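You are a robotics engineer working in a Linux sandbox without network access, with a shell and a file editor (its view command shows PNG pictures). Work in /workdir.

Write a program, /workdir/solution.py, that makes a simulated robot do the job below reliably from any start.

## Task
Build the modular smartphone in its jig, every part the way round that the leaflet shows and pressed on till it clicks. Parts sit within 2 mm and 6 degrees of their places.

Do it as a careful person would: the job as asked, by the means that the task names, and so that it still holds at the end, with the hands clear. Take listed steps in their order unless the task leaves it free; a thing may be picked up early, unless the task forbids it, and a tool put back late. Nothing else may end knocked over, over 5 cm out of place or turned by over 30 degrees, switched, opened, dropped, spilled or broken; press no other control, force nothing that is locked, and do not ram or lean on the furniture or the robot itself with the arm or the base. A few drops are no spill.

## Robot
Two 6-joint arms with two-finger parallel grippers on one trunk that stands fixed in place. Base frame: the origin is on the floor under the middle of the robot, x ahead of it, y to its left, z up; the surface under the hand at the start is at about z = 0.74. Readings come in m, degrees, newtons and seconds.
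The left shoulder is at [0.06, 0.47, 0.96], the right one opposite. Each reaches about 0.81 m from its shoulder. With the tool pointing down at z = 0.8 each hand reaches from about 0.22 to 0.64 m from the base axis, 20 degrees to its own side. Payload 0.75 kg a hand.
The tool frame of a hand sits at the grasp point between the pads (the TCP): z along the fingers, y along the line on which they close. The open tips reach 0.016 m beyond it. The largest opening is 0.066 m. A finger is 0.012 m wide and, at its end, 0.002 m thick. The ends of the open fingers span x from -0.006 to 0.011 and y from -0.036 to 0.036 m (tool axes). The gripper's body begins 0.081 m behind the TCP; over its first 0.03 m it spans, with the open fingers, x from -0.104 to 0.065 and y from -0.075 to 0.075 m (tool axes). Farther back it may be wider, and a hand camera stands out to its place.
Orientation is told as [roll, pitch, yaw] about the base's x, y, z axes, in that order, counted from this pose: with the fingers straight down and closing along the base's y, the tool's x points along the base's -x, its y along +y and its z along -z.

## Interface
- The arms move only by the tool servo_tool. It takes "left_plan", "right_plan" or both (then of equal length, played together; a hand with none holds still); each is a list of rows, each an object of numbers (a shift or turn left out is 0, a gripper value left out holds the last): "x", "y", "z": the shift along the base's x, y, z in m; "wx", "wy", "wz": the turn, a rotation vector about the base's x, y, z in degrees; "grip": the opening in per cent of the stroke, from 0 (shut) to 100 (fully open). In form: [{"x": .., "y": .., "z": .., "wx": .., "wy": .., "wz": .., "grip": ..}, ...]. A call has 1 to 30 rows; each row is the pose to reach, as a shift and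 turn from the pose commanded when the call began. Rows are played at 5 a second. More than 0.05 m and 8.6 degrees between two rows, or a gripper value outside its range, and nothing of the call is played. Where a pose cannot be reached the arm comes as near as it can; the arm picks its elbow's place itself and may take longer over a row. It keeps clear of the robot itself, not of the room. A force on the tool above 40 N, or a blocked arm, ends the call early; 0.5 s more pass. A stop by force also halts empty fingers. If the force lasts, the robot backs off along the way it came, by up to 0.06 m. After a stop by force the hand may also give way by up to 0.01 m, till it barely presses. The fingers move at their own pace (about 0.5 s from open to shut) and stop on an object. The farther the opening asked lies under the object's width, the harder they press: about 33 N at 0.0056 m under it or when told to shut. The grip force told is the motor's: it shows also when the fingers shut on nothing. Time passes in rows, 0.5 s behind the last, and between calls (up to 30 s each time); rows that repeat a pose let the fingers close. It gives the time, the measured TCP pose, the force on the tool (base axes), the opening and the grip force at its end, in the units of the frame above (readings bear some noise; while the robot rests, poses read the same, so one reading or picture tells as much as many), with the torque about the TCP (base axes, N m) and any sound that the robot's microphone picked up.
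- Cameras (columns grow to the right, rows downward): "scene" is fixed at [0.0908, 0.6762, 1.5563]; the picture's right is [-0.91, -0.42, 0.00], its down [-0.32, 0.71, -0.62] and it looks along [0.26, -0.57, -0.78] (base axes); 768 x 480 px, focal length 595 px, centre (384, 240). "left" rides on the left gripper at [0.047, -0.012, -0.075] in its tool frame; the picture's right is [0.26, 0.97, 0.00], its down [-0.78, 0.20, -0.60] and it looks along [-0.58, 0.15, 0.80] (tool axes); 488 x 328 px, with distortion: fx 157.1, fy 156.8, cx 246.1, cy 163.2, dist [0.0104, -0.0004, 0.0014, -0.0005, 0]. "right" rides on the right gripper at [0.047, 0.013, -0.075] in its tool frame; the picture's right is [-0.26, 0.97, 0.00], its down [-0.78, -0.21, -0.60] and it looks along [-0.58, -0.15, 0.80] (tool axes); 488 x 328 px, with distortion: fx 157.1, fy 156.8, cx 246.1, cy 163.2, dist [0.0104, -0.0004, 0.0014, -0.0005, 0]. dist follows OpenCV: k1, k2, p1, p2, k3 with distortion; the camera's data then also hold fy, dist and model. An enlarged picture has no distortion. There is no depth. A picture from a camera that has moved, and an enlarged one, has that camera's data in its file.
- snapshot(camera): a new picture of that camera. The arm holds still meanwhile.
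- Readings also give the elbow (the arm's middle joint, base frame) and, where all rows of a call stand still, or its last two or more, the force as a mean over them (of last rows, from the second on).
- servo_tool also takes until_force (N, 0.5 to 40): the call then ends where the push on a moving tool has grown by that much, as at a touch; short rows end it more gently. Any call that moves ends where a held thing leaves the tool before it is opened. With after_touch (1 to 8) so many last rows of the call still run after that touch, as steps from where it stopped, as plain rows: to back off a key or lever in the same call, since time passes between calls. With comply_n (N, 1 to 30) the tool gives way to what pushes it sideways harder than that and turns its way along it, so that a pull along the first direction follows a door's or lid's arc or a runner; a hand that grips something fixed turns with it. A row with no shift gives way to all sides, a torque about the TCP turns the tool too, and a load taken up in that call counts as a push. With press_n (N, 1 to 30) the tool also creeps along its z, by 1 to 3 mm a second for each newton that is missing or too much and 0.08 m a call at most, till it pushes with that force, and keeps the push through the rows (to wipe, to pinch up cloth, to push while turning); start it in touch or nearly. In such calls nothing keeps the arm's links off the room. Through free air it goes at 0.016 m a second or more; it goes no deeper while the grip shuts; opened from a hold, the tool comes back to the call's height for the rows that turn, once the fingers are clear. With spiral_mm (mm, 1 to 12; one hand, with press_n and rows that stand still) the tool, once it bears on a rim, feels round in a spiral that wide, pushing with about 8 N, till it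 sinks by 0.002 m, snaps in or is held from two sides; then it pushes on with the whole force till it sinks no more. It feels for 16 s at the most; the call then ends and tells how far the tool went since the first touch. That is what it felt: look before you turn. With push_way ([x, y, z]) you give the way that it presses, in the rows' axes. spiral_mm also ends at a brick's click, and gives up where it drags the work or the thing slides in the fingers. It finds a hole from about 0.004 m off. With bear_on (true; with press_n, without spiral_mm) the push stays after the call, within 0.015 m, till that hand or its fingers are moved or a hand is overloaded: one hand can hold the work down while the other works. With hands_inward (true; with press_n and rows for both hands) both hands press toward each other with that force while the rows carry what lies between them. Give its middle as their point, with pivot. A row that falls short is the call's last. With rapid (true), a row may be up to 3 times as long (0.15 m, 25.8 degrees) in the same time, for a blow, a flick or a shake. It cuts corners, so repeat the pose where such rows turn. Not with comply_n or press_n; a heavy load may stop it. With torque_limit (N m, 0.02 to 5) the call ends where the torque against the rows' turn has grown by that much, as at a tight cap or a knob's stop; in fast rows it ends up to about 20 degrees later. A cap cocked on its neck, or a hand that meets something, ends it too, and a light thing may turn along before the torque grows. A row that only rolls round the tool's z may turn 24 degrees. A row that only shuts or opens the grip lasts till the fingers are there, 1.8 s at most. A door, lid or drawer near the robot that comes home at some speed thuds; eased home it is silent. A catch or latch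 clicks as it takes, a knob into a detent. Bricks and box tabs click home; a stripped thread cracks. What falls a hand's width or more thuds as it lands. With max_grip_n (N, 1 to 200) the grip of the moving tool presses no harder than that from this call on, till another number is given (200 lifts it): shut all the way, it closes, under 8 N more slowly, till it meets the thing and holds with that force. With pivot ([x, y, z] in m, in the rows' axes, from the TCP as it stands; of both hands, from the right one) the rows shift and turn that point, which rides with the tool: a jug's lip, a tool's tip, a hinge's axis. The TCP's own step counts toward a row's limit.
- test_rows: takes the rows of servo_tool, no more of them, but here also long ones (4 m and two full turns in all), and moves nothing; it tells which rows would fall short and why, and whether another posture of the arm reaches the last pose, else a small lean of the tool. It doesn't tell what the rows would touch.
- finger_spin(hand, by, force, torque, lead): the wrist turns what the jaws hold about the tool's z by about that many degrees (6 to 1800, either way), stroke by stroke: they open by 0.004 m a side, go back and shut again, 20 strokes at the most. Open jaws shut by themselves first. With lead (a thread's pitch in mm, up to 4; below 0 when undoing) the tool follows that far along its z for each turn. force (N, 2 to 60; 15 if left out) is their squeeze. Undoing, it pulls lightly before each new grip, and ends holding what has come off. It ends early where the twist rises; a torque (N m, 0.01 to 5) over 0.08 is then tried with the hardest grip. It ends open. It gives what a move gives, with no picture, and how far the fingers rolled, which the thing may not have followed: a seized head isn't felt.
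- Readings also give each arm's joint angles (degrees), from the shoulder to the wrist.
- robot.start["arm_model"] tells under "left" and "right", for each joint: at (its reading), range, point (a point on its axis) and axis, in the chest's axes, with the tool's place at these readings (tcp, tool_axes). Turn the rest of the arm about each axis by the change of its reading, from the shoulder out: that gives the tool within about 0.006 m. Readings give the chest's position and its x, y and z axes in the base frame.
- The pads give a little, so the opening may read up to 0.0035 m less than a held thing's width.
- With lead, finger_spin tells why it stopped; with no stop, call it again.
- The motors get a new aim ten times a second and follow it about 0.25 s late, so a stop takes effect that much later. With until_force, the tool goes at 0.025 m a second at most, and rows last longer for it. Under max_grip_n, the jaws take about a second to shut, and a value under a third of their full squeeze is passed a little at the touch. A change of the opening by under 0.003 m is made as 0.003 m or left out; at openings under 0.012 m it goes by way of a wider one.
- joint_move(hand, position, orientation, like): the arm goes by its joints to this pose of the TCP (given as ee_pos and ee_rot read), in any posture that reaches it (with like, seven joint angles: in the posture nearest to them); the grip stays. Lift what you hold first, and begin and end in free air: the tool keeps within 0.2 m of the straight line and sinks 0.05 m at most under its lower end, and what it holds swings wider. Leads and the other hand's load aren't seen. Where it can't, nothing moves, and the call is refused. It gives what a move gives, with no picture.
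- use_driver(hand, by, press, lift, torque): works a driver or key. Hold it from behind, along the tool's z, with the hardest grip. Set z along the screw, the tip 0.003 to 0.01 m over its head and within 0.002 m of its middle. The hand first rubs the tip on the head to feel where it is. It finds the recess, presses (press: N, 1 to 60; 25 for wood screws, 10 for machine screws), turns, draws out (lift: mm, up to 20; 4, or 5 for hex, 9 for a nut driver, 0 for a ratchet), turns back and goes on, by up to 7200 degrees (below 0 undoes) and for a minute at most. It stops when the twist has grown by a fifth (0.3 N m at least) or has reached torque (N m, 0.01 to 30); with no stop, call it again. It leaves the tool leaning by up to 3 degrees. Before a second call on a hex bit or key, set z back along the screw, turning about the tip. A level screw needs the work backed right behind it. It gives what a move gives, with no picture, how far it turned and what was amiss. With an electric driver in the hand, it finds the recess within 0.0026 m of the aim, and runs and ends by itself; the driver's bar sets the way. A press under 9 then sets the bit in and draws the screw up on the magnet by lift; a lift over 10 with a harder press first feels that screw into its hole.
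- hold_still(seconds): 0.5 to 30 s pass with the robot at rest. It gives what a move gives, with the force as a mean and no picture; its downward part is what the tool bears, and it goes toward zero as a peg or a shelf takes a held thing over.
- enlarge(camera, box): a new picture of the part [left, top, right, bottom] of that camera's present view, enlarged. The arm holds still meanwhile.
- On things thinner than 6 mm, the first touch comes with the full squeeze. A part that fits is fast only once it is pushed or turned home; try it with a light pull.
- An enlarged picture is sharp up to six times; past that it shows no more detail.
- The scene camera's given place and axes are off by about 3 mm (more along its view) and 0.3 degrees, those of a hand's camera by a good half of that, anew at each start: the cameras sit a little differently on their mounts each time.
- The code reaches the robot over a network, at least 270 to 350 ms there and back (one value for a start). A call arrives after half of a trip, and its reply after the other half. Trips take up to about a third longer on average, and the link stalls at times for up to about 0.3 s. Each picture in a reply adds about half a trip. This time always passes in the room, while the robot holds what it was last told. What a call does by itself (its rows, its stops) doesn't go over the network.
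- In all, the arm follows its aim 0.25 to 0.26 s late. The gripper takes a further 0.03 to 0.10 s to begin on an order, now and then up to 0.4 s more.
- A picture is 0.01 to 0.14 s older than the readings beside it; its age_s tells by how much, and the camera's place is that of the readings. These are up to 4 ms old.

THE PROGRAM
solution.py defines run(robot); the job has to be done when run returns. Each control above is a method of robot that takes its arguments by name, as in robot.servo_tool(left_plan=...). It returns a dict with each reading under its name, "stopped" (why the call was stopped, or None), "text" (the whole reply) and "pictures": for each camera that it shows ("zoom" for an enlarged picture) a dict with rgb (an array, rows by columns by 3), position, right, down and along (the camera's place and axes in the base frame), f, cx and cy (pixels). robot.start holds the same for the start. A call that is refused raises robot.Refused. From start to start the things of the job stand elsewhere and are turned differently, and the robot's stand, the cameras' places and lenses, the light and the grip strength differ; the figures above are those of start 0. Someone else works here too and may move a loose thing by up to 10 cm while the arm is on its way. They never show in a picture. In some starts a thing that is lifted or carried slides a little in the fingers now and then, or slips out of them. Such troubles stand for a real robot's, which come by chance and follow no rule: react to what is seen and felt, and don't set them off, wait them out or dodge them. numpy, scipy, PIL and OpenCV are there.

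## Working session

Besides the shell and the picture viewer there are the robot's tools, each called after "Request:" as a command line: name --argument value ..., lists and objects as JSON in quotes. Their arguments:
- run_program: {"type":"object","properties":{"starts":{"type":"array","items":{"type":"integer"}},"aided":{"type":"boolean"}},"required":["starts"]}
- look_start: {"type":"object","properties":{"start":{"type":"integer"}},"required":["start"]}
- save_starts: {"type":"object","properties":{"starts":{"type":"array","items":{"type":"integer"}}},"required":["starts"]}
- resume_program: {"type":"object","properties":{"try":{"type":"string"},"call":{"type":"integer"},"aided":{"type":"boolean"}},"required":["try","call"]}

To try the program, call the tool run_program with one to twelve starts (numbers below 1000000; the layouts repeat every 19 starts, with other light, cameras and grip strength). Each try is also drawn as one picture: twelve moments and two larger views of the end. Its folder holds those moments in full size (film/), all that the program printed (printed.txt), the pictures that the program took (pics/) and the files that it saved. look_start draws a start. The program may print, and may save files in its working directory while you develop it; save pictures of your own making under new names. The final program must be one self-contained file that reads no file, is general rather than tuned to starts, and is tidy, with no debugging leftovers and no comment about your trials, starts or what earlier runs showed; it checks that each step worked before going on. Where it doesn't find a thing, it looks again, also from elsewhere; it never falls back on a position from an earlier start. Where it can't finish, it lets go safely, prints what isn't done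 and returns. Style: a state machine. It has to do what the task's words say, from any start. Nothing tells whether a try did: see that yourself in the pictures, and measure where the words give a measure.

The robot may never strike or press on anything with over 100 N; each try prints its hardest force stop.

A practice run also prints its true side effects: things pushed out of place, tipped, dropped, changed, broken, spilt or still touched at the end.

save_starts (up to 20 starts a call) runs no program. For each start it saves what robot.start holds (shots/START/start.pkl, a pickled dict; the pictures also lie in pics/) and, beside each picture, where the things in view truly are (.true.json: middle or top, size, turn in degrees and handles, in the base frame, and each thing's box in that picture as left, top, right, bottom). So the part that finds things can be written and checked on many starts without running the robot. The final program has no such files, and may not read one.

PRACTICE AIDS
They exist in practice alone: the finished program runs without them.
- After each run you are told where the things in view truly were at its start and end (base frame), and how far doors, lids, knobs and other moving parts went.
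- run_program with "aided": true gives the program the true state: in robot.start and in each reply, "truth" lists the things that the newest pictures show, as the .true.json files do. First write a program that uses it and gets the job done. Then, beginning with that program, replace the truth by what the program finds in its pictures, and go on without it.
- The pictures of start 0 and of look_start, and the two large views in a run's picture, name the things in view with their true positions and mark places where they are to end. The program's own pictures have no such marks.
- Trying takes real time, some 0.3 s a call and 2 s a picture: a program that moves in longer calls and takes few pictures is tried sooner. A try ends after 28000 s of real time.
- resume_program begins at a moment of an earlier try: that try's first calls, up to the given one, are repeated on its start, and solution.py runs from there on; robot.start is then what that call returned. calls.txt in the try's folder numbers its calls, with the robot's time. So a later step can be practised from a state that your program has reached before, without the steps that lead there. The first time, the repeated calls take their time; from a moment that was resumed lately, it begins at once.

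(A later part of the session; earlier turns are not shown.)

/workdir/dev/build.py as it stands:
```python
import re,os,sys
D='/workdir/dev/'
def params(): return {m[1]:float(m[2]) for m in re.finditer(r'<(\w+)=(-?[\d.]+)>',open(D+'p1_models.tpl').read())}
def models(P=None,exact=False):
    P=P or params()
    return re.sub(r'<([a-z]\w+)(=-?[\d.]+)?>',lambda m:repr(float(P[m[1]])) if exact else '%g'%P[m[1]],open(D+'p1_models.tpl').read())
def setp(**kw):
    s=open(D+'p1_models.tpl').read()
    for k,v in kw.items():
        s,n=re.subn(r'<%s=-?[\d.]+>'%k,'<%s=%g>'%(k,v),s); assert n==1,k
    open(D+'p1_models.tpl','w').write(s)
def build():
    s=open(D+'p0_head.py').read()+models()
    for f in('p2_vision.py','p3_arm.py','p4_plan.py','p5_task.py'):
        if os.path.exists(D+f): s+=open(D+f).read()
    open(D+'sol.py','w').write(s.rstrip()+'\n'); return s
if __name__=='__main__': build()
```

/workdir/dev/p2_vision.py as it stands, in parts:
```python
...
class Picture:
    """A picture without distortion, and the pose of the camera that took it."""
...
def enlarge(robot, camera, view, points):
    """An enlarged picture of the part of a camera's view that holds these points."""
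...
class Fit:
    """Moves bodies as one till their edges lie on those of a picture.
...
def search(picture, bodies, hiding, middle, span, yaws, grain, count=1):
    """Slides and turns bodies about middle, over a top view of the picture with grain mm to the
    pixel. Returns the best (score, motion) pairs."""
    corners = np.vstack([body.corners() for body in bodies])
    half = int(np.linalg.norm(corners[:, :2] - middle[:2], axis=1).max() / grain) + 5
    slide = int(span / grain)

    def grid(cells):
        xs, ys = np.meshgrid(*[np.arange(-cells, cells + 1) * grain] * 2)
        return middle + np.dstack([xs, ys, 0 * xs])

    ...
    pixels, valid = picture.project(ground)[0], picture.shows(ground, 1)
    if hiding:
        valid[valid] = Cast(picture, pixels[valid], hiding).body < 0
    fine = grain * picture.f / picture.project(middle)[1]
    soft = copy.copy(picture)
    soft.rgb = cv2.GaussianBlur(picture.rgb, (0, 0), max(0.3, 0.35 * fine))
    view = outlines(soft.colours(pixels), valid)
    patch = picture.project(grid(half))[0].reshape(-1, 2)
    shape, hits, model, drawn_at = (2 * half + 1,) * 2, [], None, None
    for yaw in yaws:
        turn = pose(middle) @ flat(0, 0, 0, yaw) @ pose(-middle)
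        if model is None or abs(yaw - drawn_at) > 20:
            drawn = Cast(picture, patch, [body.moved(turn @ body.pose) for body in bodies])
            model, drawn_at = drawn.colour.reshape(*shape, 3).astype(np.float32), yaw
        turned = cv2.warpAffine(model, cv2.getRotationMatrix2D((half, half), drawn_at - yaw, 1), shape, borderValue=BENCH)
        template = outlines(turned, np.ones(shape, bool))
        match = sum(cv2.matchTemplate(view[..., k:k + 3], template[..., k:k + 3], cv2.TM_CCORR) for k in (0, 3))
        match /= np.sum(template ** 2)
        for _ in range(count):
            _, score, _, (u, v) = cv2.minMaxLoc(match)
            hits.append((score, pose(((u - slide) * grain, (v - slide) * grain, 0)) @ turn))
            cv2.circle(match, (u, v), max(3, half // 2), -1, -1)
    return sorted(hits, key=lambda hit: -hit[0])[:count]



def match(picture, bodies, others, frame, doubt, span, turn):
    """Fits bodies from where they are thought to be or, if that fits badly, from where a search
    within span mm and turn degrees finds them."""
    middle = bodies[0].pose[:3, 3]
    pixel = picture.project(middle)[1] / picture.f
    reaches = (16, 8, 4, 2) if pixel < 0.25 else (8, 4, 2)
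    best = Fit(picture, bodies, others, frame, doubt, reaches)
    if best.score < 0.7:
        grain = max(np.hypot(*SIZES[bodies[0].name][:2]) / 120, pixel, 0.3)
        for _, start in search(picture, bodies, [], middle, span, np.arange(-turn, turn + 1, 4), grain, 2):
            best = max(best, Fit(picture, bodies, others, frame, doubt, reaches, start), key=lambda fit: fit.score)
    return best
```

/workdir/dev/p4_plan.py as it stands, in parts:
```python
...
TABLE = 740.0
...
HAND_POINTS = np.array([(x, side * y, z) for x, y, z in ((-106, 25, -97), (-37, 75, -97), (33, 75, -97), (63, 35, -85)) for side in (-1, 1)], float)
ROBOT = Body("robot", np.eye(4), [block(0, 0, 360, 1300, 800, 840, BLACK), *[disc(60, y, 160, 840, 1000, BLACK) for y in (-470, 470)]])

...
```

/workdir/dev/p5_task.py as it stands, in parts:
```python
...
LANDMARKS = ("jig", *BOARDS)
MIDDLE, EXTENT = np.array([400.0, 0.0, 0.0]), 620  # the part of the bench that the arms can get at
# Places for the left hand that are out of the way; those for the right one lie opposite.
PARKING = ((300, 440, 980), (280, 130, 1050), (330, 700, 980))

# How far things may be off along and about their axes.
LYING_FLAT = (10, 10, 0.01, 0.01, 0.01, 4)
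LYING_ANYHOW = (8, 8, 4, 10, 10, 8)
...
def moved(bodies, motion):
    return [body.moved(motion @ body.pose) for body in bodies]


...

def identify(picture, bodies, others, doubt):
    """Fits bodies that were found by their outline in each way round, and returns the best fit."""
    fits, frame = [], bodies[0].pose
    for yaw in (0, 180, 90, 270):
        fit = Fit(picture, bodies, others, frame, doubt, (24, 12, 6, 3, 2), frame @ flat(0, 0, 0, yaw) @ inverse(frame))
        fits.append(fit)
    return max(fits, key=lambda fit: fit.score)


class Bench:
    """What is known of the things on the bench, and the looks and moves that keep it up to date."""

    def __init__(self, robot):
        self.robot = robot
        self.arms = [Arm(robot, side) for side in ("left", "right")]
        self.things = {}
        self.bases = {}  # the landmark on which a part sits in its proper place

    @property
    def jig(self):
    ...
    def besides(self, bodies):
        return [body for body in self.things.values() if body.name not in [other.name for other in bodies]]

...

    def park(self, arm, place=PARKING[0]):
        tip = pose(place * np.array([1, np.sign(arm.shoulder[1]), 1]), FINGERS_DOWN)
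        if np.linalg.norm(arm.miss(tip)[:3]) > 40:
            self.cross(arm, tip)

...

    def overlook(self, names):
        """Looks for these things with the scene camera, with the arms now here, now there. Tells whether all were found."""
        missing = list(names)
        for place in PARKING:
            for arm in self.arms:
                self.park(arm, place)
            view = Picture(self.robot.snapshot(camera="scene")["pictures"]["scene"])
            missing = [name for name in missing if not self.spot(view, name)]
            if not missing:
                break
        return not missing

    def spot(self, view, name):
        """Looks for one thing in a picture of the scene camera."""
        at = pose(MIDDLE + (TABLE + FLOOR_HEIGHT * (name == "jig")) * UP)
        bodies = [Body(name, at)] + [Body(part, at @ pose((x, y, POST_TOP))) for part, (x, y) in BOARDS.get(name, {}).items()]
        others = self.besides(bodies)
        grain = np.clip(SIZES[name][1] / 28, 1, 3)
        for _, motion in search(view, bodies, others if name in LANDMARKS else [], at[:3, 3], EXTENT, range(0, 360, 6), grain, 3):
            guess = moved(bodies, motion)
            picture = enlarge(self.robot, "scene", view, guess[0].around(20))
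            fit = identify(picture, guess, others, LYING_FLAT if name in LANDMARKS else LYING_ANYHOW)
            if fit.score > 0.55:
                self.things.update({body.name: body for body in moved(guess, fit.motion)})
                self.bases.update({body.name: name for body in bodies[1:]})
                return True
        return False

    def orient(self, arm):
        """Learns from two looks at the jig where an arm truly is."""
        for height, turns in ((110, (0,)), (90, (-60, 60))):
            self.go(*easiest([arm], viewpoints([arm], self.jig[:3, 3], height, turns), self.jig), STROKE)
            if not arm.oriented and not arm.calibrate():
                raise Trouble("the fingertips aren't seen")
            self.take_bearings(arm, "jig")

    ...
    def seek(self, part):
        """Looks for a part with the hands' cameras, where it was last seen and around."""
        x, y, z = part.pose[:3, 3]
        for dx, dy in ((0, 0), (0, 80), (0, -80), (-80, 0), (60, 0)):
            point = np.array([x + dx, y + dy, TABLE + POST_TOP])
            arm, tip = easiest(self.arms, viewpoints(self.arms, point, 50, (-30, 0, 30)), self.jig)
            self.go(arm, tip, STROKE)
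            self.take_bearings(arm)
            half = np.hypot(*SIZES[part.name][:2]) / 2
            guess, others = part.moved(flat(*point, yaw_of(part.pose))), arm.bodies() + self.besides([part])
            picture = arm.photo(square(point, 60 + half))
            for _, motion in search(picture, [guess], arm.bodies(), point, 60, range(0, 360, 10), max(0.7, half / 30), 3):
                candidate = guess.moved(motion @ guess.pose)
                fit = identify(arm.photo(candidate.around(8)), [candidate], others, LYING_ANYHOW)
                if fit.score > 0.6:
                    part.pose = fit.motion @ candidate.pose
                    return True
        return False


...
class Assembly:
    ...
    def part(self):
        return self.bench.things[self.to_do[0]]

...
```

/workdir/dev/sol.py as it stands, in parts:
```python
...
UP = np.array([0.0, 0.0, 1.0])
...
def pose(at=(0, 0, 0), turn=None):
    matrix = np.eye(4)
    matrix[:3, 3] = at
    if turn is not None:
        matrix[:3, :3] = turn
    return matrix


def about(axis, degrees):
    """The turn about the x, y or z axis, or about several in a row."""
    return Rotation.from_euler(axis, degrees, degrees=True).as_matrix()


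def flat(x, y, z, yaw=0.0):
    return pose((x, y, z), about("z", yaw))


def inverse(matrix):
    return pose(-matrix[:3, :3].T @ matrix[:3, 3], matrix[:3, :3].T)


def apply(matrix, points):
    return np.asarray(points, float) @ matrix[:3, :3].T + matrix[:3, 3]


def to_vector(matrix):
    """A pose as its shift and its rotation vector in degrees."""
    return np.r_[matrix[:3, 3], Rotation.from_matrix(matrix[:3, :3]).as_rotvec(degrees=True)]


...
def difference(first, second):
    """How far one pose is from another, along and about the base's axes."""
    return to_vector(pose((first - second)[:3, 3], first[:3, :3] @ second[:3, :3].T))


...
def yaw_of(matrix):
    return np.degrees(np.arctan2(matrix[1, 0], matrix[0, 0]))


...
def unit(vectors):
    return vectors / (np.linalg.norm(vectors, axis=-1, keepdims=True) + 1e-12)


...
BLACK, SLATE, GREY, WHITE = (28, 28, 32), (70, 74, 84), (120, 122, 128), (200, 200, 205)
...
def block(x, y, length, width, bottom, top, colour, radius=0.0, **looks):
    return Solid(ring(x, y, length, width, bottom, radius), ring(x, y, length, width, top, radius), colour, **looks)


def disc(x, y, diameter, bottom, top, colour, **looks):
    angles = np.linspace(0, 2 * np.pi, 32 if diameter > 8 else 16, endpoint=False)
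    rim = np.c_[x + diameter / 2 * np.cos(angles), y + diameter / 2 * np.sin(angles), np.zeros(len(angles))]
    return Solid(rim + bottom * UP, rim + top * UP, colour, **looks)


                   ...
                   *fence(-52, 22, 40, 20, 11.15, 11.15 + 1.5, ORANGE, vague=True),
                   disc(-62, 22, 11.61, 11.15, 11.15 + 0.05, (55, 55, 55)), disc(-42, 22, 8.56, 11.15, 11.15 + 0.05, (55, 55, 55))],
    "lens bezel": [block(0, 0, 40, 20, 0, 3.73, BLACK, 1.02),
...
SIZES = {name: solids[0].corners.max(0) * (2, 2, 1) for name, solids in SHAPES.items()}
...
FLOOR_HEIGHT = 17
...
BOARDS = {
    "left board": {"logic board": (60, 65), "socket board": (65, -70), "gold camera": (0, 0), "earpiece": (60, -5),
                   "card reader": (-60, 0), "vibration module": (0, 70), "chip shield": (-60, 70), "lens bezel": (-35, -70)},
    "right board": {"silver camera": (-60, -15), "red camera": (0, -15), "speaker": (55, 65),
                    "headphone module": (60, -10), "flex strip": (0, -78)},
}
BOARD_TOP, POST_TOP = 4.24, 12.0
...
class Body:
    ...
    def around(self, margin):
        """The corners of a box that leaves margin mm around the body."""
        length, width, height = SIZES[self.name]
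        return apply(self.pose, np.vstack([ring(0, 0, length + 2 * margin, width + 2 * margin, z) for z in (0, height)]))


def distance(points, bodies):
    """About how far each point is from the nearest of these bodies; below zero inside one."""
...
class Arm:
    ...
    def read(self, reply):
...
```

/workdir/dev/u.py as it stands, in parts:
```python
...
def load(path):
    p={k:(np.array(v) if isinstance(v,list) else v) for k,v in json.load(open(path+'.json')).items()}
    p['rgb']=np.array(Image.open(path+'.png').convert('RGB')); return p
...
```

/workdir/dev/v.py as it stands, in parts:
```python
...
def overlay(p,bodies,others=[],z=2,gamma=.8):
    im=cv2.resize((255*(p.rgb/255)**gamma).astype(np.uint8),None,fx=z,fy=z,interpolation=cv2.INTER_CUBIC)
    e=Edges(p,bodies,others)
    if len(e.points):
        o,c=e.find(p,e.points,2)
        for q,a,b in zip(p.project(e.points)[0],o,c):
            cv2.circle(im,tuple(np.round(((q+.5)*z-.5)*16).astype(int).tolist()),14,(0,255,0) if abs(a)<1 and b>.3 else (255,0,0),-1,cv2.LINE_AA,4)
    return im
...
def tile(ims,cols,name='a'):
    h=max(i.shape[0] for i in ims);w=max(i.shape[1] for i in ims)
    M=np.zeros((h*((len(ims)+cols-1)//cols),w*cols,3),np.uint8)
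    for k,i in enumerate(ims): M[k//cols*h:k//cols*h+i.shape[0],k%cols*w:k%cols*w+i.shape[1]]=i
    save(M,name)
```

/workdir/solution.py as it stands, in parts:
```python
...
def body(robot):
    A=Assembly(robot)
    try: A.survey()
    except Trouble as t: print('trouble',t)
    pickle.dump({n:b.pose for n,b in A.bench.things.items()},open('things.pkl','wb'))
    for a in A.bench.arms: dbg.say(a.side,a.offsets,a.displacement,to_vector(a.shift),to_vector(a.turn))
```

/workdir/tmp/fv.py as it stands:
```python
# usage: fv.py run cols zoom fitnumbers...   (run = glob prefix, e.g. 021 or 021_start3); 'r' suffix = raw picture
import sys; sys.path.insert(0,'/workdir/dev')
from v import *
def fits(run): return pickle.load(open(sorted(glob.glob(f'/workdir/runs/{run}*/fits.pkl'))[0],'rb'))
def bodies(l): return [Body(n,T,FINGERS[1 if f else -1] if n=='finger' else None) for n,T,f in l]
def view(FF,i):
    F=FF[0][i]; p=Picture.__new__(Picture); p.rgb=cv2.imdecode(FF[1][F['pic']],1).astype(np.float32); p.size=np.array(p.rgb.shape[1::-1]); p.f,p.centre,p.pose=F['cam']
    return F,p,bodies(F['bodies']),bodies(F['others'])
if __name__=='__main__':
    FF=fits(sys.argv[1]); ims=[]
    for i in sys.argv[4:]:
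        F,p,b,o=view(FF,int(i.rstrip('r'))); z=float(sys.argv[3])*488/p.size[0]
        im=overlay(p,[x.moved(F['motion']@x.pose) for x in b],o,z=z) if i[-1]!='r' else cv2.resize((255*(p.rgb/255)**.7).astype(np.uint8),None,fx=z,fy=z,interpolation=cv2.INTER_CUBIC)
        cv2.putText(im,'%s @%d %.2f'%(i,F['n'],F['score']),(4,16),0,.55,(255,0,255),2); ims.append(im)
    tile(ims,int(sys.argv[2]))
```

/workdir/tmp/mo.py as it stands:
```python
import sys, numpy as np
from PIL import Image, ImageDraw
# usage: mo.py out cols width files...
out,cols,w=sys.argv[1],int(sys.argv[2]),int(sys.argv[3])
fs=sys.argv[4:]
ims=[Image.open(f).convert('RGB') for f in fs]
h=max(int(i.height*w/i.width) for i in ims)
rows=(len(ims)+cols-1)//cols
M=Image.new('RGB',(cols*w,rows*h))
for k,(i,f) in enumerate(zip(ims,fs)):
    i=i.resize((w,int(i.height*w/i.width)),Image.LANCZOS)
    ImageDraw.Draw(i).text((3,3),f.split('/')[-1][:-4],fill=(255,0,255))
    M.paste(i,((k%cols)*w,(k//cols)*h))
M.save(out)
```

View /workdir/tmp/a.png

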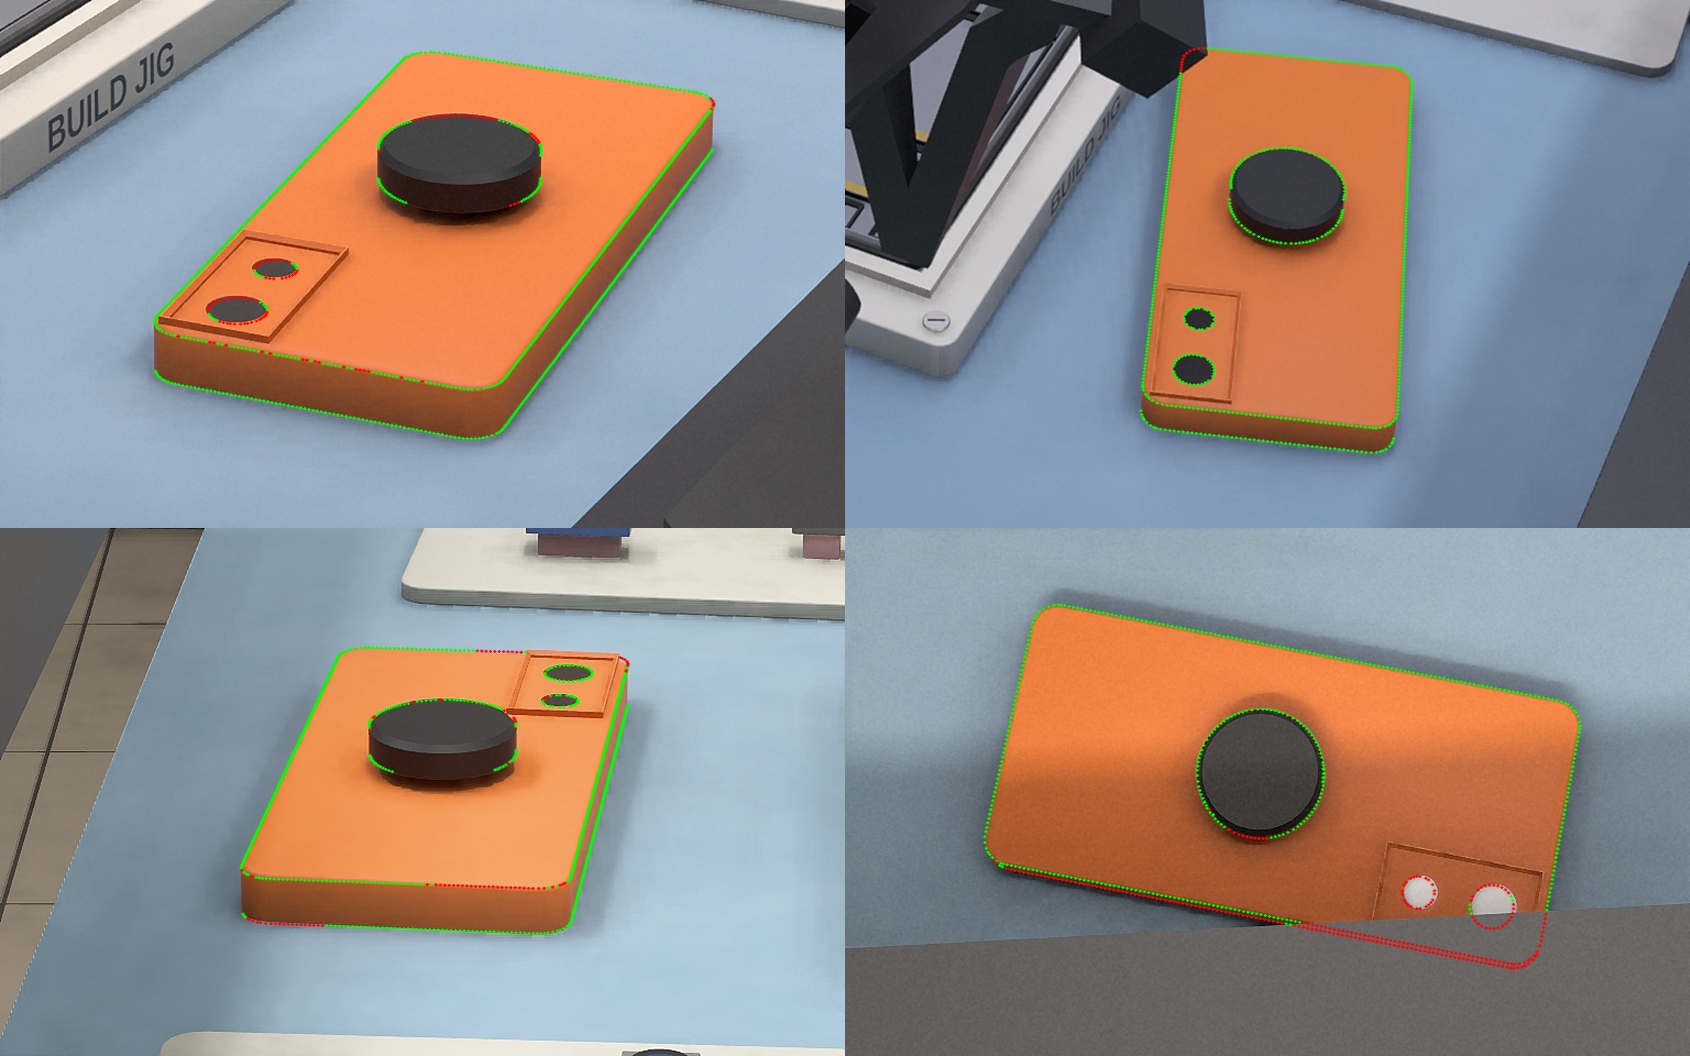

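```bash
cd /workdir && python - <<'EOF'
import sys; sys.path.insert(0,'dev')
import build
build.setp(sheh=10.5,sher=7,knob=14.5,knot=21,hol1=11.7,hol2=8.7)
s=open('dev/p1_models.tpl').read()
s=s.replace("(55, 55, 55)","(100, 100, 100)")
s=s.replace("disc(<knox>, 0, 24, <sheh>, <knob>, BLACK, vague=True),","disc(<knox>, 0, 24, <sheh>, <knob>, BLACK, vague=True),\n                   disc(<knox>, 0, 31.5, <knot>, 22, BLACK),")
open('dev/p1_models.tpl','w').write(s)

s=open('dev/p2_vision.py').read()
old=s[s.index("        for _ in range(count):\n            _, score"):s.index("def match(")]
new='''        matches.append(match / np.sum(template ** 2))
    best, which, hits = np.max(matches, axis=0), np.argmax(matches, axis=0), []
    for _ in range(count):
        _, score, _, (u, v) = cv2.minMaxLoc(best)
        hits.append(flat(*middle, 0) @ flat((u - slide) * grain, (v - slide) * grain, 0, yaws[which[v, u]]) @ pose(-middle))
        cv2.circle(best, (u, v), max(3, half // 2), -1, -1)
    return hits


'''
s=s.replace(old,new).replace("        match /= np.sum(template ** 2)\n","").replace("shape, hits, model, drawn_at","shape, matches, model, drawn_at")
s=s.replace("_, score, _, (u, v) = cv2.minMaxLoc(best)","u, v = cv2.minMaxLoc(best)[3]").replace("flat(*middle, 0) @ flat(","pose(middle) @ flat(")
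s=s.replace("Returns the best (score, motion) pairs.","Returns the motions to the best few places.")
s=s.replace("for _, start in search(picture, bodies, [], middle, span, np.arange(-turn, turn + 1, 4), grain, 2):\n            best = max(best, Fit(picture, bodies, others, frame, doubt, reaches, start), key=lambda fit: fit.score)",
"start, = search(picture, bodies, [], middle, span, np.arange(-turn, turn + 1, 4), grain)\n        best = max(best, Fit(picture, bodies, others, frame, doubt, reaches, start), key=lambda fit: fit.score)")
open('dev/p2_vision.py','w').write(s)

s=open('dev/p4_plan.py').read()
s=s.replace('''ROBOT = Body("robot", np.eye(4), [block(0, 0, 360, 1300, 800, 840, BLACK), *[disc(60, y, 160, 840, 1000, BLACK) for y in (-470, 470)]])''',
'''ROBOT = Body("robot", np.eye(4), [block(0, 0, 360, 1300, 800, 840, BLACK, vague=True),
                                  *[disc(60, y, 160, 840, 1000, BLACK, vague=True) for y in (-470, 470)]])''')
open('dev/p4_plan.py','w').write(s)

s=open('dev/p5_task.py').read()
old=s[s.index("    def overlook(self, names):"):s.index("    def orient(self, arm):")]
new='''    def overlook(self, names):
        """Looks for these things with the scene camera, with the arms now here, now there. Tells whether all were found."""
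        missing = list(names)
        for place in PARKING:
            for arm in self.arms:
                self.park(arm, place)
            self.scene = Picture(self.robot.snapshot(camera="scene")["pictures"]["scene"]).moved(self.scene.pose)
            missing = [name for name in missing if not self.spot(name)]
            if not missing:
                break
        return not missing

    def spot(self, name):
        """Looks for one thing in the scene camera's picture. A landmark lies flat on the bench, which tells about the camera's place."""
        at = pose(MIDDLE + (TABLE + FLOOR_HEIGHT * (name == "jig")) * UP)
        bodies = [Body(name, at)] + [Body(part, at @ pose((x, y, POST_TOP))) for part, (x, y) in BOARDS.get(name, {}).items()]
        others = self.besides(bodies) + [ROBOT]
        grain = np.clip(SIZES[name][1] / 28, 1, 3)
        for motion in search(self.scene, bodies, others if name in LANDMARKS else [], at[:3, 3], EXTENT, range(0, 360, 6), grain, 3):
            guess = moved(bodies, motion)
            picture = enlarge(self.robot, "scene", self.scene, guess[0].around(20))
            fit = identify(picture, guess, others, LYING_FLAT if name in LANDMARKS else LYING_ANYHOW)
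            if fit.score > 0.65:
                found = fit.motion @ guess[0].pose
                level = flat(*found[:2, 3], at[2, 3], yaw_of(found)) @ inverse(found) if name in LANDMARKS else np.eye(4)
                self.scene.pose = level @ self.scene.pose
                self.things.update({body.name: body for body in moved(guess, level @ fit.motion)})
                self.bases.update({body.name: name for body in bodies[1:]})
                return True
        return False

'''
s=s.replace(old,new)
s=s.replace("LYING_FLAT = (10, 10, 0.01, 0.01, 0.01, 4)","LYING_FLAT = (10, 10, 8, 0.3, 0.3, 4)")
s=s.replace("        self.things = {}\n",'        self.scene = Picture(robot.start["pictures"]["scene"])\n        self.things = {}\n')
s=s.replace("for _, motion in search(picture, [guess]","for motion in search(picture, [guess]")
open('dev/p5_task.py','w').write(s)
EOF
python dev/build.py; cat > tmp/ts.py <<'EOF'
# survey check: ts.py run
import sys; sys.path.insert(0,'dev')
from v import *
LL=pickle.load(open('tmp/layouts.pkl','rb'))
for d in sorted(glob.glob(f'runs/{sys.argv[1]}*')):
    s=int(d.split('start')[-1]); T=LL[s%19]; W=pickle.load(open(d+'/things.pkl','rb'))
    M=T['jig']@inverse(W['jig']) if 'jig' in W else np.eye(4)
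    print(s,'jig',difference(W['jig'],T['jig'])[[0,1,5]] if 'jig' in W else None,*[n[:5]+str(difference(M@W[n],T[n]).round(1)) if n in W else n+' MISSING' for n in('left board','right board','back shell','battery')])
EOF
```

```text
(no output)
```

Request:
run_program --starts '[3,6,13,17]' --aided true

```text
start 3: the program ran to its end; ended at 101 s after 30 calls; force stops 0; side effects: none; picture: runs/021_start3/film.png
truly, at the start (base frame, m): slim black battery middle [0.3, -0.275, 0.743], turned -71.0 degrees; green logic board middle [0.445, 0.375, 0.754], turned -75.0 degrees; blue socket board middle [0.316, 0.336, 0.755], turned -75.0 degrees; large silver camera middle [0.319, -0.009, 0.755], turned -86.0 degrees; gold camera middle [0.366, 0.416, 0.755], turned -75.0 degrees; small red camera middle [0.323, -0.069, 0.755], turned -86.0 degrees; grey earpiece middle [0.377, 0.357, 0.754], turned -75.0 degrees; black speaker box middle [0.407, -0.118, 0.755], turned -86.0 degrees; white card reader middle [0.351, 0.474, 0.754], turned -75.0 degrees; purple headphone module middle [0.333, -0.129, 0.755], turned -86.0 degrees; copper vibration module middle [0.434, 0.434, 0.754], turned -75.0 degrees; chip shield middle [0.419, 0.492, 0.754], turned -75.0 degrees; amber flex strip middle [0.261, -0.074, 0.755], turned -86.0 degrees; orange back shell middle [0.3, 0.146, 0.751], turned -73.0 degrees; black lens bezel middle [0.29, 0.432, 0.754], turned -75.0 degrees; smartphone frame middle [0.423, 0.14, 0.757], turned -90.0 degrees
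truly, at the end (base frame, m): slim black battery middle [0.3, -0.275, 0.743], turned -71.0 degrees; green logic board middle [0.445, 0.375, 0.754], turned -75.0 degrees; blue socket board middle [0.316, 0.336, 0.755], turned -75.0 degrees; large silver camera middle [0.319, -0.009, 0.755], turned -86.0 degrees; gold camera middle [0.366, 0.416, 0.755], turned -75.0 degrees; small red camera middle [0.323, -0.069, 0.755], turned -86.0 degrees; grey earpiece middle [0.377, 0.357, 0.754], turned -75.0 degrees; black speaker box middle [0.407, -0.118, 0.755], turned -86.0 degrees; white card reader middle [0.351, 0.474, 0.754], turned -75.0 degrees; purple headphone module middle [0.333, -0.129, 0.755], turned -86.0 degrees; copper vibration module middle [0.434, 0.434, 0.754], turned -75.0 degrees; chip shield middle [0.419, 0.492, 0.754], turned -75.0 degrees; amber flex strip middle [0.261, -0.074, 0.755], turned -86.0 degrees; orange back shell middle [0.3, 0.146, 0.751], turned -73.0 degrees; black lens bezel middle [0.29, 0.432, 0.754], turned -75.0 degrees; smartphone frame middle [0.423, 0.14, 0.757], turned -90.0 degrees

start 6: the program ran to its end; ended at 80 s after 24 calls; force stops 0; side effects: none; picture: runs/021_start6/film.png
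truly, at the start (base frame, m): slim black battery middle [0.505, -0.199, 0.752], turned 11.0 degrees; green logic board middle [0.399, 0.233, 0.754], turned -100.0 degrees; blue socket board middle [0.265, 0.252, 0.755], turned -100.0 degrees; large silver camera middle [0.39, -0.145, 0.755], turned -95.0 degrees; gold camera middle [0.345, 0.303, 0.755], turned -100.0 degrees; small red camera middle [0.385, -0.205, 0.755], turned -95.0 degrees; grey earpiece middle [0.33, 0.245, 0.754], turned -100.0 degrees; black speaker box middle [0.46, -0.266, 0.755], turned -95.0 degrees; white card reader middle [0.355, 0.363, 0.754], turned -100.0 degrees; purple headphone module middle [0.385, -0.265, 0.755], turned -95.0 degrees; copper vibration module middle [0.414, 0.291, 0.754], turned -100.0 degrees; chip shield middle [0.424, 0.351, 0.754], turned -100.0 degrees; amber flex strip middle [0.323, -0.2, 0.755], turned -95.0 degrees; orange back shell middle [0.321, 0.024, 0.751], turned -82.0 degrees; black lens bezel middle [0.282, 0.35, 0.754], turned -100.0 degrees; module board middle [0.4, -0.206, 0.746], turned -95.0 degrees
truly, at the end (base frame, m): slim black battery middle [0.505, -0.199, 0.752], turned 11.0 degrees; green logic board middle [0.399, 0.233, 0.754], turned -100.0 degrees; blue socket board middle [0.265, 0.252, 0.755], turned -100.0 degrees; large silver camera middle [0.39, -0.145, 0.755], turned -95.0 degrees; gold camera middle [0.345, 0.303, 0.755], turned -100.0 degrees; small red camera middle [0.385, -0.205, 0.755], turned -95.0 degrees; grey earpiece middle [0.33, 0.245, 0.754], turned -100.0 degrees; black speaker box middle [0.46, -0.266, 0.755], turned -95.0 degrees; white card reader middle [0.355, 0.363, 0.754], turned -100.0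 degrees; purple headphone module middle [0.385, -0.265, 0.755], turned -95.0 degrees; copper vibration module middle [0.414, 0.291, 0.754], turned -100.0 degrees; chip shield middle [0.424, 0.351, 0.754], turned -100.0 degrees; amber flex strip middle [0.323, -0.2, 0.755], turned -95.0 degrees; orange back shell middle [0.321, 0.024, 0.751], turned -82.0 degrees; black lens bezel middle [0.282, 0.35, 0.754], turned -100.0 degrees; large yellow plug middle [0.318, -0.621, 0.744], turned 0.0 degrees
trouble not everything is seen

start 13: the program ran to its end; ended at 67 s after 19 calls; force stops 0; side effects: none; picture: runs/021_start13/film.png
truly, at the start (base frame, m): slim black battery middle [0.277, -0.368, 0.743], turned 93.0 degrees; green logic board middle [0.475, 0.271, 0.754], turned -83.0 degrees; blue socket board middle [0.341, 0.251, 0.755], turned -83.0 degrees; large silver camera middle [0.357, -0.127, 0.755], turned -87.0 degrees; gold camera middle [0.403, 0.323, 0.755], turned -83.0 degrees; small red camera middle [0.359, -0.187, 0.755], turned -87.0 degrees; grey earpiece middle [0.405, 0.263, 0.754], turned -83.0 degrees; black speaker box middle [0.442, -0.238, 0.755], turned -87.0 degrees; white card reader middle [0.396, 0.382, 0.754], turned -83.0 degrees; purple headphone module middle [0.367, -0.247, 0.755], turned -87.0 degrees; copper vibration module middle [0.473, 0.331, 0.754], turned -83.0 degrees; chip shield middle [0.466, 0.391, 0.754], turned -83.0 degrees; amber flex strip middle [0.296, -0.19, 0.755], turned -87.0 degrees; orange back shell middle [0.267, 0.033, 0.751], turned -103.0 degrees; black lens bezel middle [0.329, 0.349, 0.754], turned -83.0 degrees; smartphone frame middle [0.423, 0.04, 0.757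], turned -90.0 degrees
truly, at the end (base frame, m): slim black battery middle [0.277, -0.368, 0.743], turned 93.0 degrees; green logic board middle [0.475, 0.271, 0.754], turned -83.0 degrees; blue socket board middle [0.341, 0.251, 0.755], turned -83.0 degrees; large silver camera middle [0.357, -0.127, 0.755], turned -87.0 degrees; gold camera middle [0.403, 0.323, 0.755], turned -83.0 degrees; small red camera middle [0.359, -0.187, 0.755], turned -87.0 degrees; grey earpiece middle [0.405, 0.263, 0.754], turned -83.0 degrees; black speaker box middle [0.442, -0.238, 0.755], turned -87.0 degrees; white card reader middle [0.396, 0.382, 0.754], turned -83.0 degrees; purple headphone module middle [0.367, -0.247, 0.755], turned -87.0 degrees; copper vibration module middle [0.473, 0.331, 0.754], turned -83.0 degrees; chip shield middle [0.466, 0.391, 0.754], turned -83.0 degrees; amber flex strip middle [0.296, -0.19, 0.755], turned -87.0 degrees; orange back shell middle [0.267, 0.033, 0.751], turned -103.0 degrees; black lens bezel middle [0.329, 0.349, 0.754], turned -83.0 degrees; smartphone frame middle [0.423, 0.04, 0.757], turned -90.0 degrees

start 17: the program ran to its end; ended at 104 s after 33 calls; force stops 0; side effects: none; picture: runs/021_start17/film.png
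truly, at the start (base frame, m): slim black battery middle [0.468, -0.167, 0.755], turned 68.0 degrees; green logic board middle [0.486, 0.293, 0.754], turned -79.0 degrees; blue socket board middle [0.355, 0.263, 0.755], turned -79.0 degrees; large silver camera middle [0.37, -0.125, 0.755], turned -93.0 degrees; gold camera middle [0.411, 0.34, 0.755], turned -79.0 degrees; small red camera middle [0.367, -0.185, 0.755], turned -93.0 degrees; grey earpiece middle [0.418, 0.28, 0.754], turned -79.0 degrees; black speaker box middle [0.444, -0.244, 0.755], turned -93.0 degrees; white card reader middle [0.4, 0.399, 0.754], turned -79.0 degrees; purple headphone module middle [0.369, -0.245, 0.755], turned -93.0 degrees; copper vibration module middle [0.48, 0.353, 0.754], turned -79.0 degrees; chip shield middle [0.468, 0.412, 0.754], turned -79.0 degrees; amber flex strip middle [0.304, -0.182, 0.755], turned -93.0 degrees; orange back shell middle [0.266, 0.056, 0.751], turned 106.0 degrees; black lens bezel middle [0.336, 0.361, 0.754], turned -79.0 degrees; smartphone frame middle [0.423, 0.09, 0.757], turned -90.0 degrees
truly, at the end (base frame, m): slim black battery middle [0.468, -0.167, 0.755], turned 68.0 degrees; green logic board middle [0.486, 0.293, 0.754], turned -79.0 degrees; blue socket board middle [0.355, 0.263, 0.755], turned -79.0 degrees; large silver camera middle [0.37, -0.125, 0.755], turned -93.0 degrees; gold camera middle [0.411, 0.34, 0.755], turned -79.0 degrees; small red camera middle [0.367, -0.185, 0.755], turned -93.0 degrees; grey earpiece middle [0.418, 0.28, 0.754], turned -79.0 degrees; black speaker box middle [0.444, -0.244, 0.755], turned -93.0 degrees; white card reader middle [0.4, 0.399, 0.754], turned -79.0 degrees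; purple headphone module middle [0.369, -0.245, 0.755], turned -93.0 degrees; copper vibration module middle [0.48, 0.353, 0.754], turned -79.0 degrees; chip shield middle [0.468, 0.412, 0.754], turned -79.0 degrees; amber flex strip middle [0.304, -0.182, 0.755], turned -93.0 degrees; orange back shell middle [0.266, 0.056, 0.751], turned 106.0 degrees; black lens bezel middle [0.336, 0.361, 0.754], turned -79.0 degrees; smartphone frame middle [0.423, 0.09, 0.757], turned -90.0 degrees
```

```bash
cd /workdir && python tmp/ts.py 021; cat > tmp/sv.py <<'EOF'
import sys,glob,re
for d in sorted(glob.glob(f'runs/{sys.argv[1]}*')):
    out=[];cur=None
    for l in open(d+'/log.txt'):
        m=re.match(r'\s+fit#(\d+) @(\d+) (.*?) (\d\.\d\d) ',l)
        if m:
            if cur!=m[2]: out.append('\n   #%s %s'%(m[1],m[3])); cur=m[2]
            out.append(m[4])
        elif 'travel' in l and out and out[-1]!='|': out.append('|')
        if 'finger' in l: break
    print(d,re.sub(r'\n   ','; ',' '.join(out)))
EOF
python tmp/sv.py 021; python tmp/mo.py tmp/a.png 3 600 runs/021_start6/pics/*_scene.png runs/021_start17/pics/*_scene.png
```

```text
13 jig [-1.96 -0.51 -0.1 ] left [ 1.  -2.6  0.   0.   0.   0.1] right[ 1.3 -4.   0.   0.   0.  -0.1] back [ 0.6 -4.1 -0.7 -0.   0.  -0.3] batte[  2.3 -16.8  -4.3   0.4   0.1   0.1]
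17 jig [-2.37  4.48  0.17] left [ 0.  -0.2  0.   0.   0.   0.1] right[ 0.6 -1.6  0.   0.   0.  -0.1] back [-0.1 -3.7 -2.7 -0.  -0.2 -0.3] batte[  5.5 -18.7 -11.5   0.2  -0.4   0.4]
3 jig [ 0.27 -0.99 -0.12] left [ 0.  -0.2  0.  -0.   0.   0.2] right[ 0.7 -1.6  0.  -0.   0.   0. ] back [ 0.3 -0.6  0.3  0.1  0.1  0.6] batte[ 1.8 -7.8 -6.9  0.4  0.1  0.1]
6 jig [ 3.74 -7.1  -0.08] left [ 0.6  1.9  0.  -0.   0.  -0. ] right[ 0.5  0.9  0.   0.   0.  -0.1] back [ 0.8  3.3 -1.7  0.1  0.  -0.4] battery MISSING
runs/021_start13 ; #0 jig 0.87 0.59 0.08 0.09 ; #4 left board 0.89 0.42 0.15 0.14 ; #8 right board 0.86 0.40 0.26 0.24 ; #12 back shell 0.79 0.90 0.17 0.17 ; #16 battery 0.96 0.62 0.14 0.25 | ; #20 finger 0.94
runs/021_start17 ; #0 jig 0.06 0.06 0.03 0.04 ; #4 jig 0.17 0.09 0.09 0.10 ; #8 jig 0.12 0.14 0.13 0.11 ; #12 left board 0.85 0.37 0.08 0.10 ; #16 right board 0.47 0.23 0.22 0.14 ; #20 right board 0.20 0.22 0.12 0.13 ; #24 right board 0.23 0.27 0.17 0.26 ; #28 back shell 0.92 0.72 0.12 0.13 ; #32 battery 0.32 0.22 0.17 0.17 ; #36 battery 0.24 0.20 0.07 0.18 ; #40 battery 0.16 0.21 0.13 0.24 | ; #44 jig 0.93 0.60 0.15 0.12 ; #48 right board 0.83 0.42 0.22 0.26 ; #52 battery 0.95 0.41 0.13 0.34 | ; #56 finger 0.89
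runs/021_start3 ; #0 jig 0.05 0.05 0.04 0.04 ; #4 jig 0.15 0.11 0.08 0.08 ; #8 jig 0.17 0.18 0.15 0.13 ; #12 left board 0.92 0.44 0.18 0.22 ; #16 right board 0.82 0.38 0.27 0.32 ; #20 back shell 0.93 0.70 0.13 0.12 ; #24 battery 0.17 0.06 0.20 0.20 ; #28 battery 0.27 0.22 0.01 0.03 ; #32 battery 0.08 0.05 0.08 0.12 | ; #36 jig 0.96 0.58 0.14 0.13 ; #40 battery 0.92 0.56 0.25 0.31 | ; #44 finger 0.97
runs/021_start6 ; #0 jig 0.84 0.57 0.14 0.08 ; #4 left board 0.85 0.45 0.18 0.10 ; #8 right board 0.87 0.40 0.22 0.32 ; #12 back shell 0.87 0.71 0.15 0.06 ; #16 battery 0.27 0.42 0.29 0.21 ; #20 battery 0.00 0.13 0.32 0.06 ; #24 battery 0.00 0.00 0.00 0.00 | ; #28 battery 0.42 0.26 0.32 0.21 ; #32 battery 0.43 0.41 0.35 0.28 ; #36 battery 0.41 0.28 0.34 0.33 | ; #40 battery 0.30 0.25 0.23 0.22 ; #44 battery 0.37 0.41 0.38 0.33 ; #48 battery 0.40 0.29 0.31 0.33
```

View /workdir/tmp/a.png

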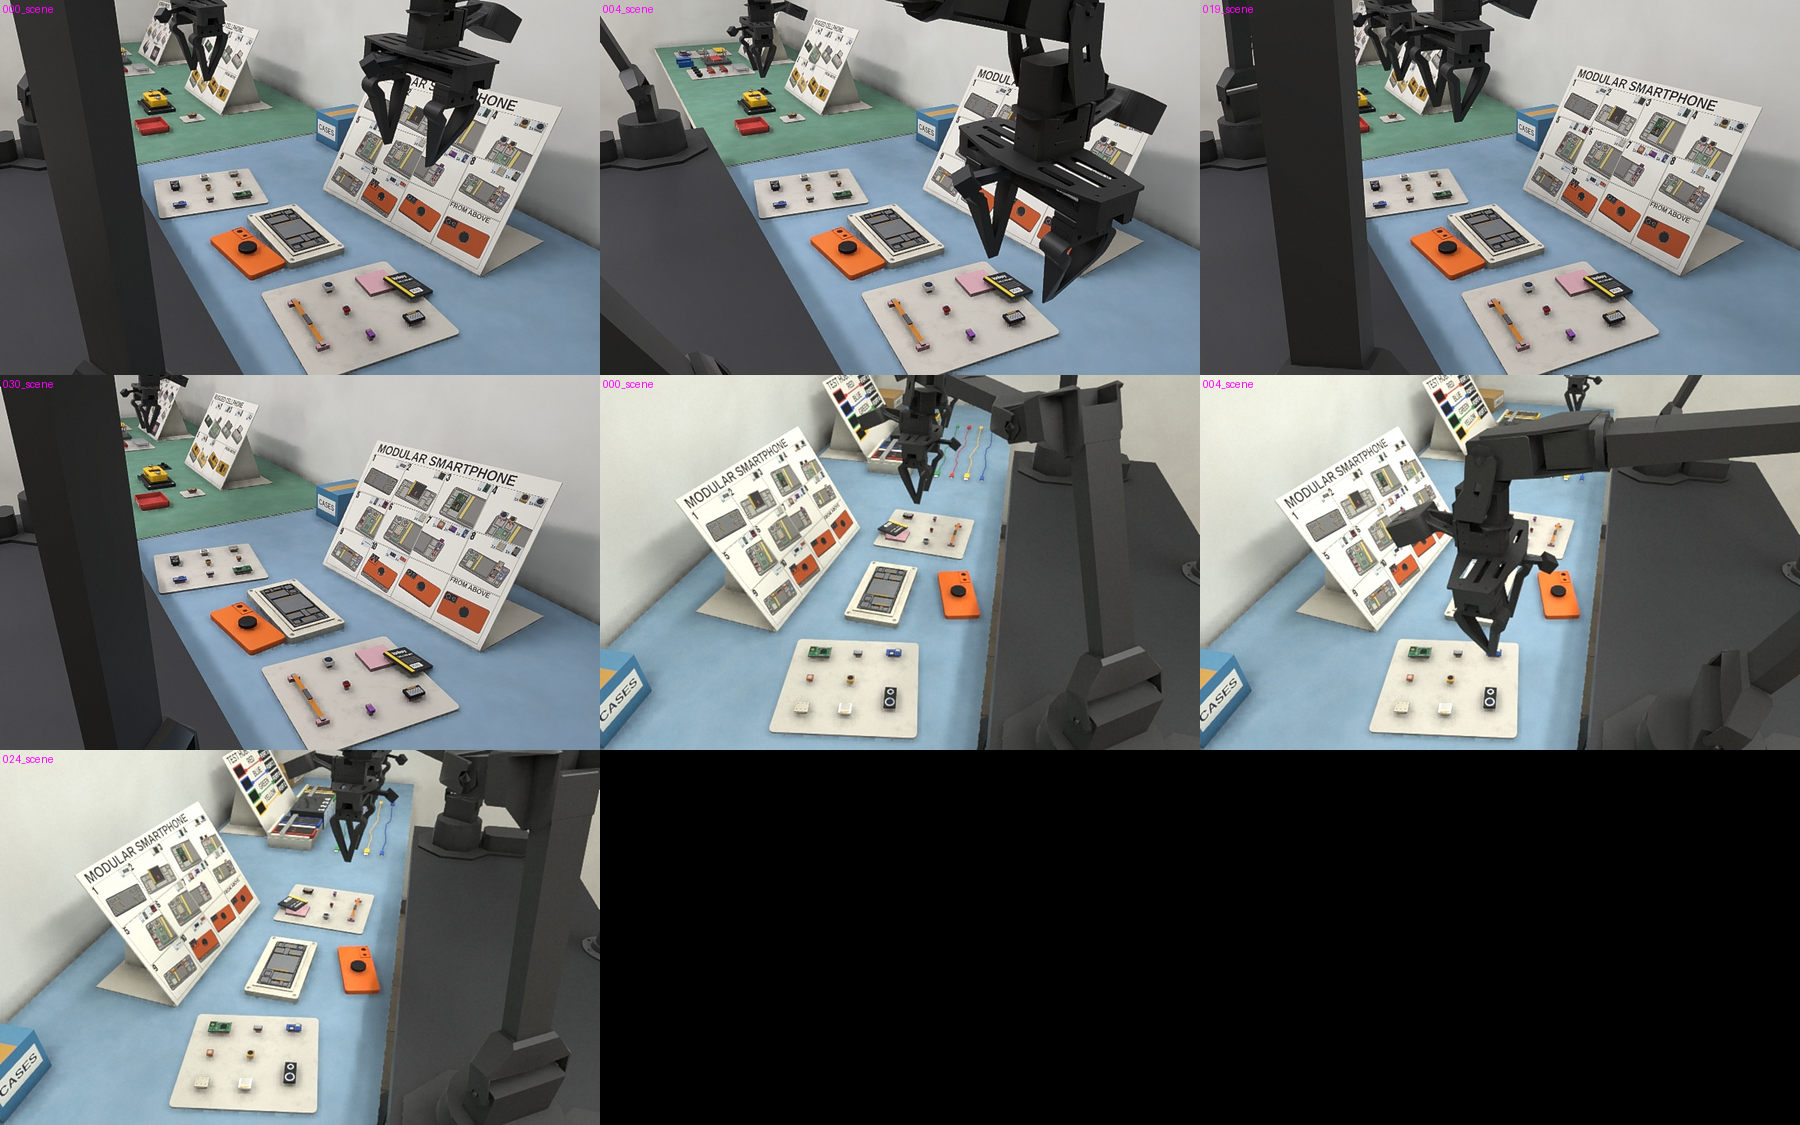

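```bash
cd /workdir && python - <<'EOF'
s=open('dev/p5_task.py').read()
old=s[s.index("def identify("):s.index("class Bench:")]
new='''def identify(picture, bodies, others, doubt):
    """Fits bodies that were found by their outline in each way round, level and leaning, and returns the best fit."""
    frame = bodies[0].pose
    leans = [(0, 0), (14, 0), (-14, 0), (0, 14), (0, -14)] if doubt[3] > 1 else [(0, 0)]
    starts = [frame @ pose(turn=about("xyz", (*lean, yaw))) @ inverse(frame) for lean in leans for yaw in (0, 180, 90, 270)]
    return max((Fit(picture, bodies, others, frame, doubt, (32, 24, 12, 6, 3, 2), start) for start in starts), key=lambda fit: fit.score)


def laid_down(part, eye, others):
    """Slides a part along the line of sight till it lies on what is under it, and returns that pose."""
    length, width, _ = SIZES[part.name]
    underside = apply(part.pose, [(x * length, y * width, 0) for x in np.linspace(-0.45, 0.45, 7) for y in np.linspace(-0.45, 0.45, 7)])
    shifts = np.arange(-50, 50, 0.25)[:, None] * unit(part.pose[:3, 3] - eye)
    points = underside + shifts[:, None]
    touches = np.minimum(distance(points, others), points[..., 2] - TABLE).min(1) < 0
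    return pose(shifts[np.argmax(touches)] * touches.any()) @ part.pose


'''
s=s.replace(old,new)
s=s.replace("PARKING = ((300, 440, 980), (280, 130, 1050), (330, 700, 980))","PARKING = (300, 440, 980)\nASIDE = ((280, 110, 1050), PARKING, (330, 700, 980))")
s=s.replace("place=PARKING[0]","place=PARKING").replace("for place in PARKING:","for place in ASIDE:")
s=s.replace("[:3]) > 40:","[:3]) > 70:")
s=s.replace('''                self.bases.update({body.name: name for body in bodies[1:]})
''','''                self.bases.update({body.name: name for body in bodies[1:]})
                if name in SEATS:
                    self.things[name].pose = laid_down(self.things[name], self.scene.pose[:3, 3], others[:-1])
''')
open('dev/p5_task.py','w').write(s)
EOF
cat > tmp/t4.py <<'EOF'
import sys; sys.path.insert(0,'/workdir/dev'); sys.path.insert(0,'/workdir/tmp')
from fv import *
FF=fits('021_start6'); ims=[]
for i in (16,28,32,36,40,44):
    F,p,b,o=view(FF,i); t=time.time(); f=identify(p,b,o,LYING_ANYHOW); P=f.motion@b[0].pose
    print(i,'%.2f'%f.score,to_vector(P),laid_down(b[0].moved(P),p.pose[:3,3],o[:-1])[:3,3],'%.1fs'%(time.time()-t))
    ims.append(overlay(p,[b[0].moved(P)],o,z=.6)); 
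print(to_vector(pickle.load(open('tmp/layouts.pkl','rb'))[6]['battery']))
tile(ims,3)
EOF
sed -i 's/return \[Body(n,T,FINGERS\[1 if f else -1\] if n==.finger. else None) for n,T,f in l\]/return [ROBOT if n=="robot" else Body(n,T,FINGERS[1 if f else -1] if n=="finger" else None) for n,T,f in l]/' tmp/fv.py; python tmp/t4.py
```

```text
16 0.96 [ 518.96 -193.23  737.24    2.86   14.56   10.95] [ 508.19 -204.93  748.53] 1.9s
28 0.97 [ 519.01 -193.2   737.23    2.87   14.56   10.96] [ 508.23 -204.9   748.51] 1.6s
32 0.51 [853.46 377.93 734.6   -8.74   7.7  133.57] [836.37 354.95 745.11] 1.6s
36 0.45 [858.5  375.71 748.85  15.83  15.55 -46.14] [852.7  367.99 752.29] 1.8s
40 0.97 [ 519.06 -193.12  737.16    2.87   14.56   10.97] [ 508.14 -204.97  748.59] 1.8s
44 0.50 [854.99 379.32 736.06 -10.22  -2.09 129.3 ] [839.99 359.17 745.24] 1.7s
[ 505. -199.  740.    0.    0.   11.]
```

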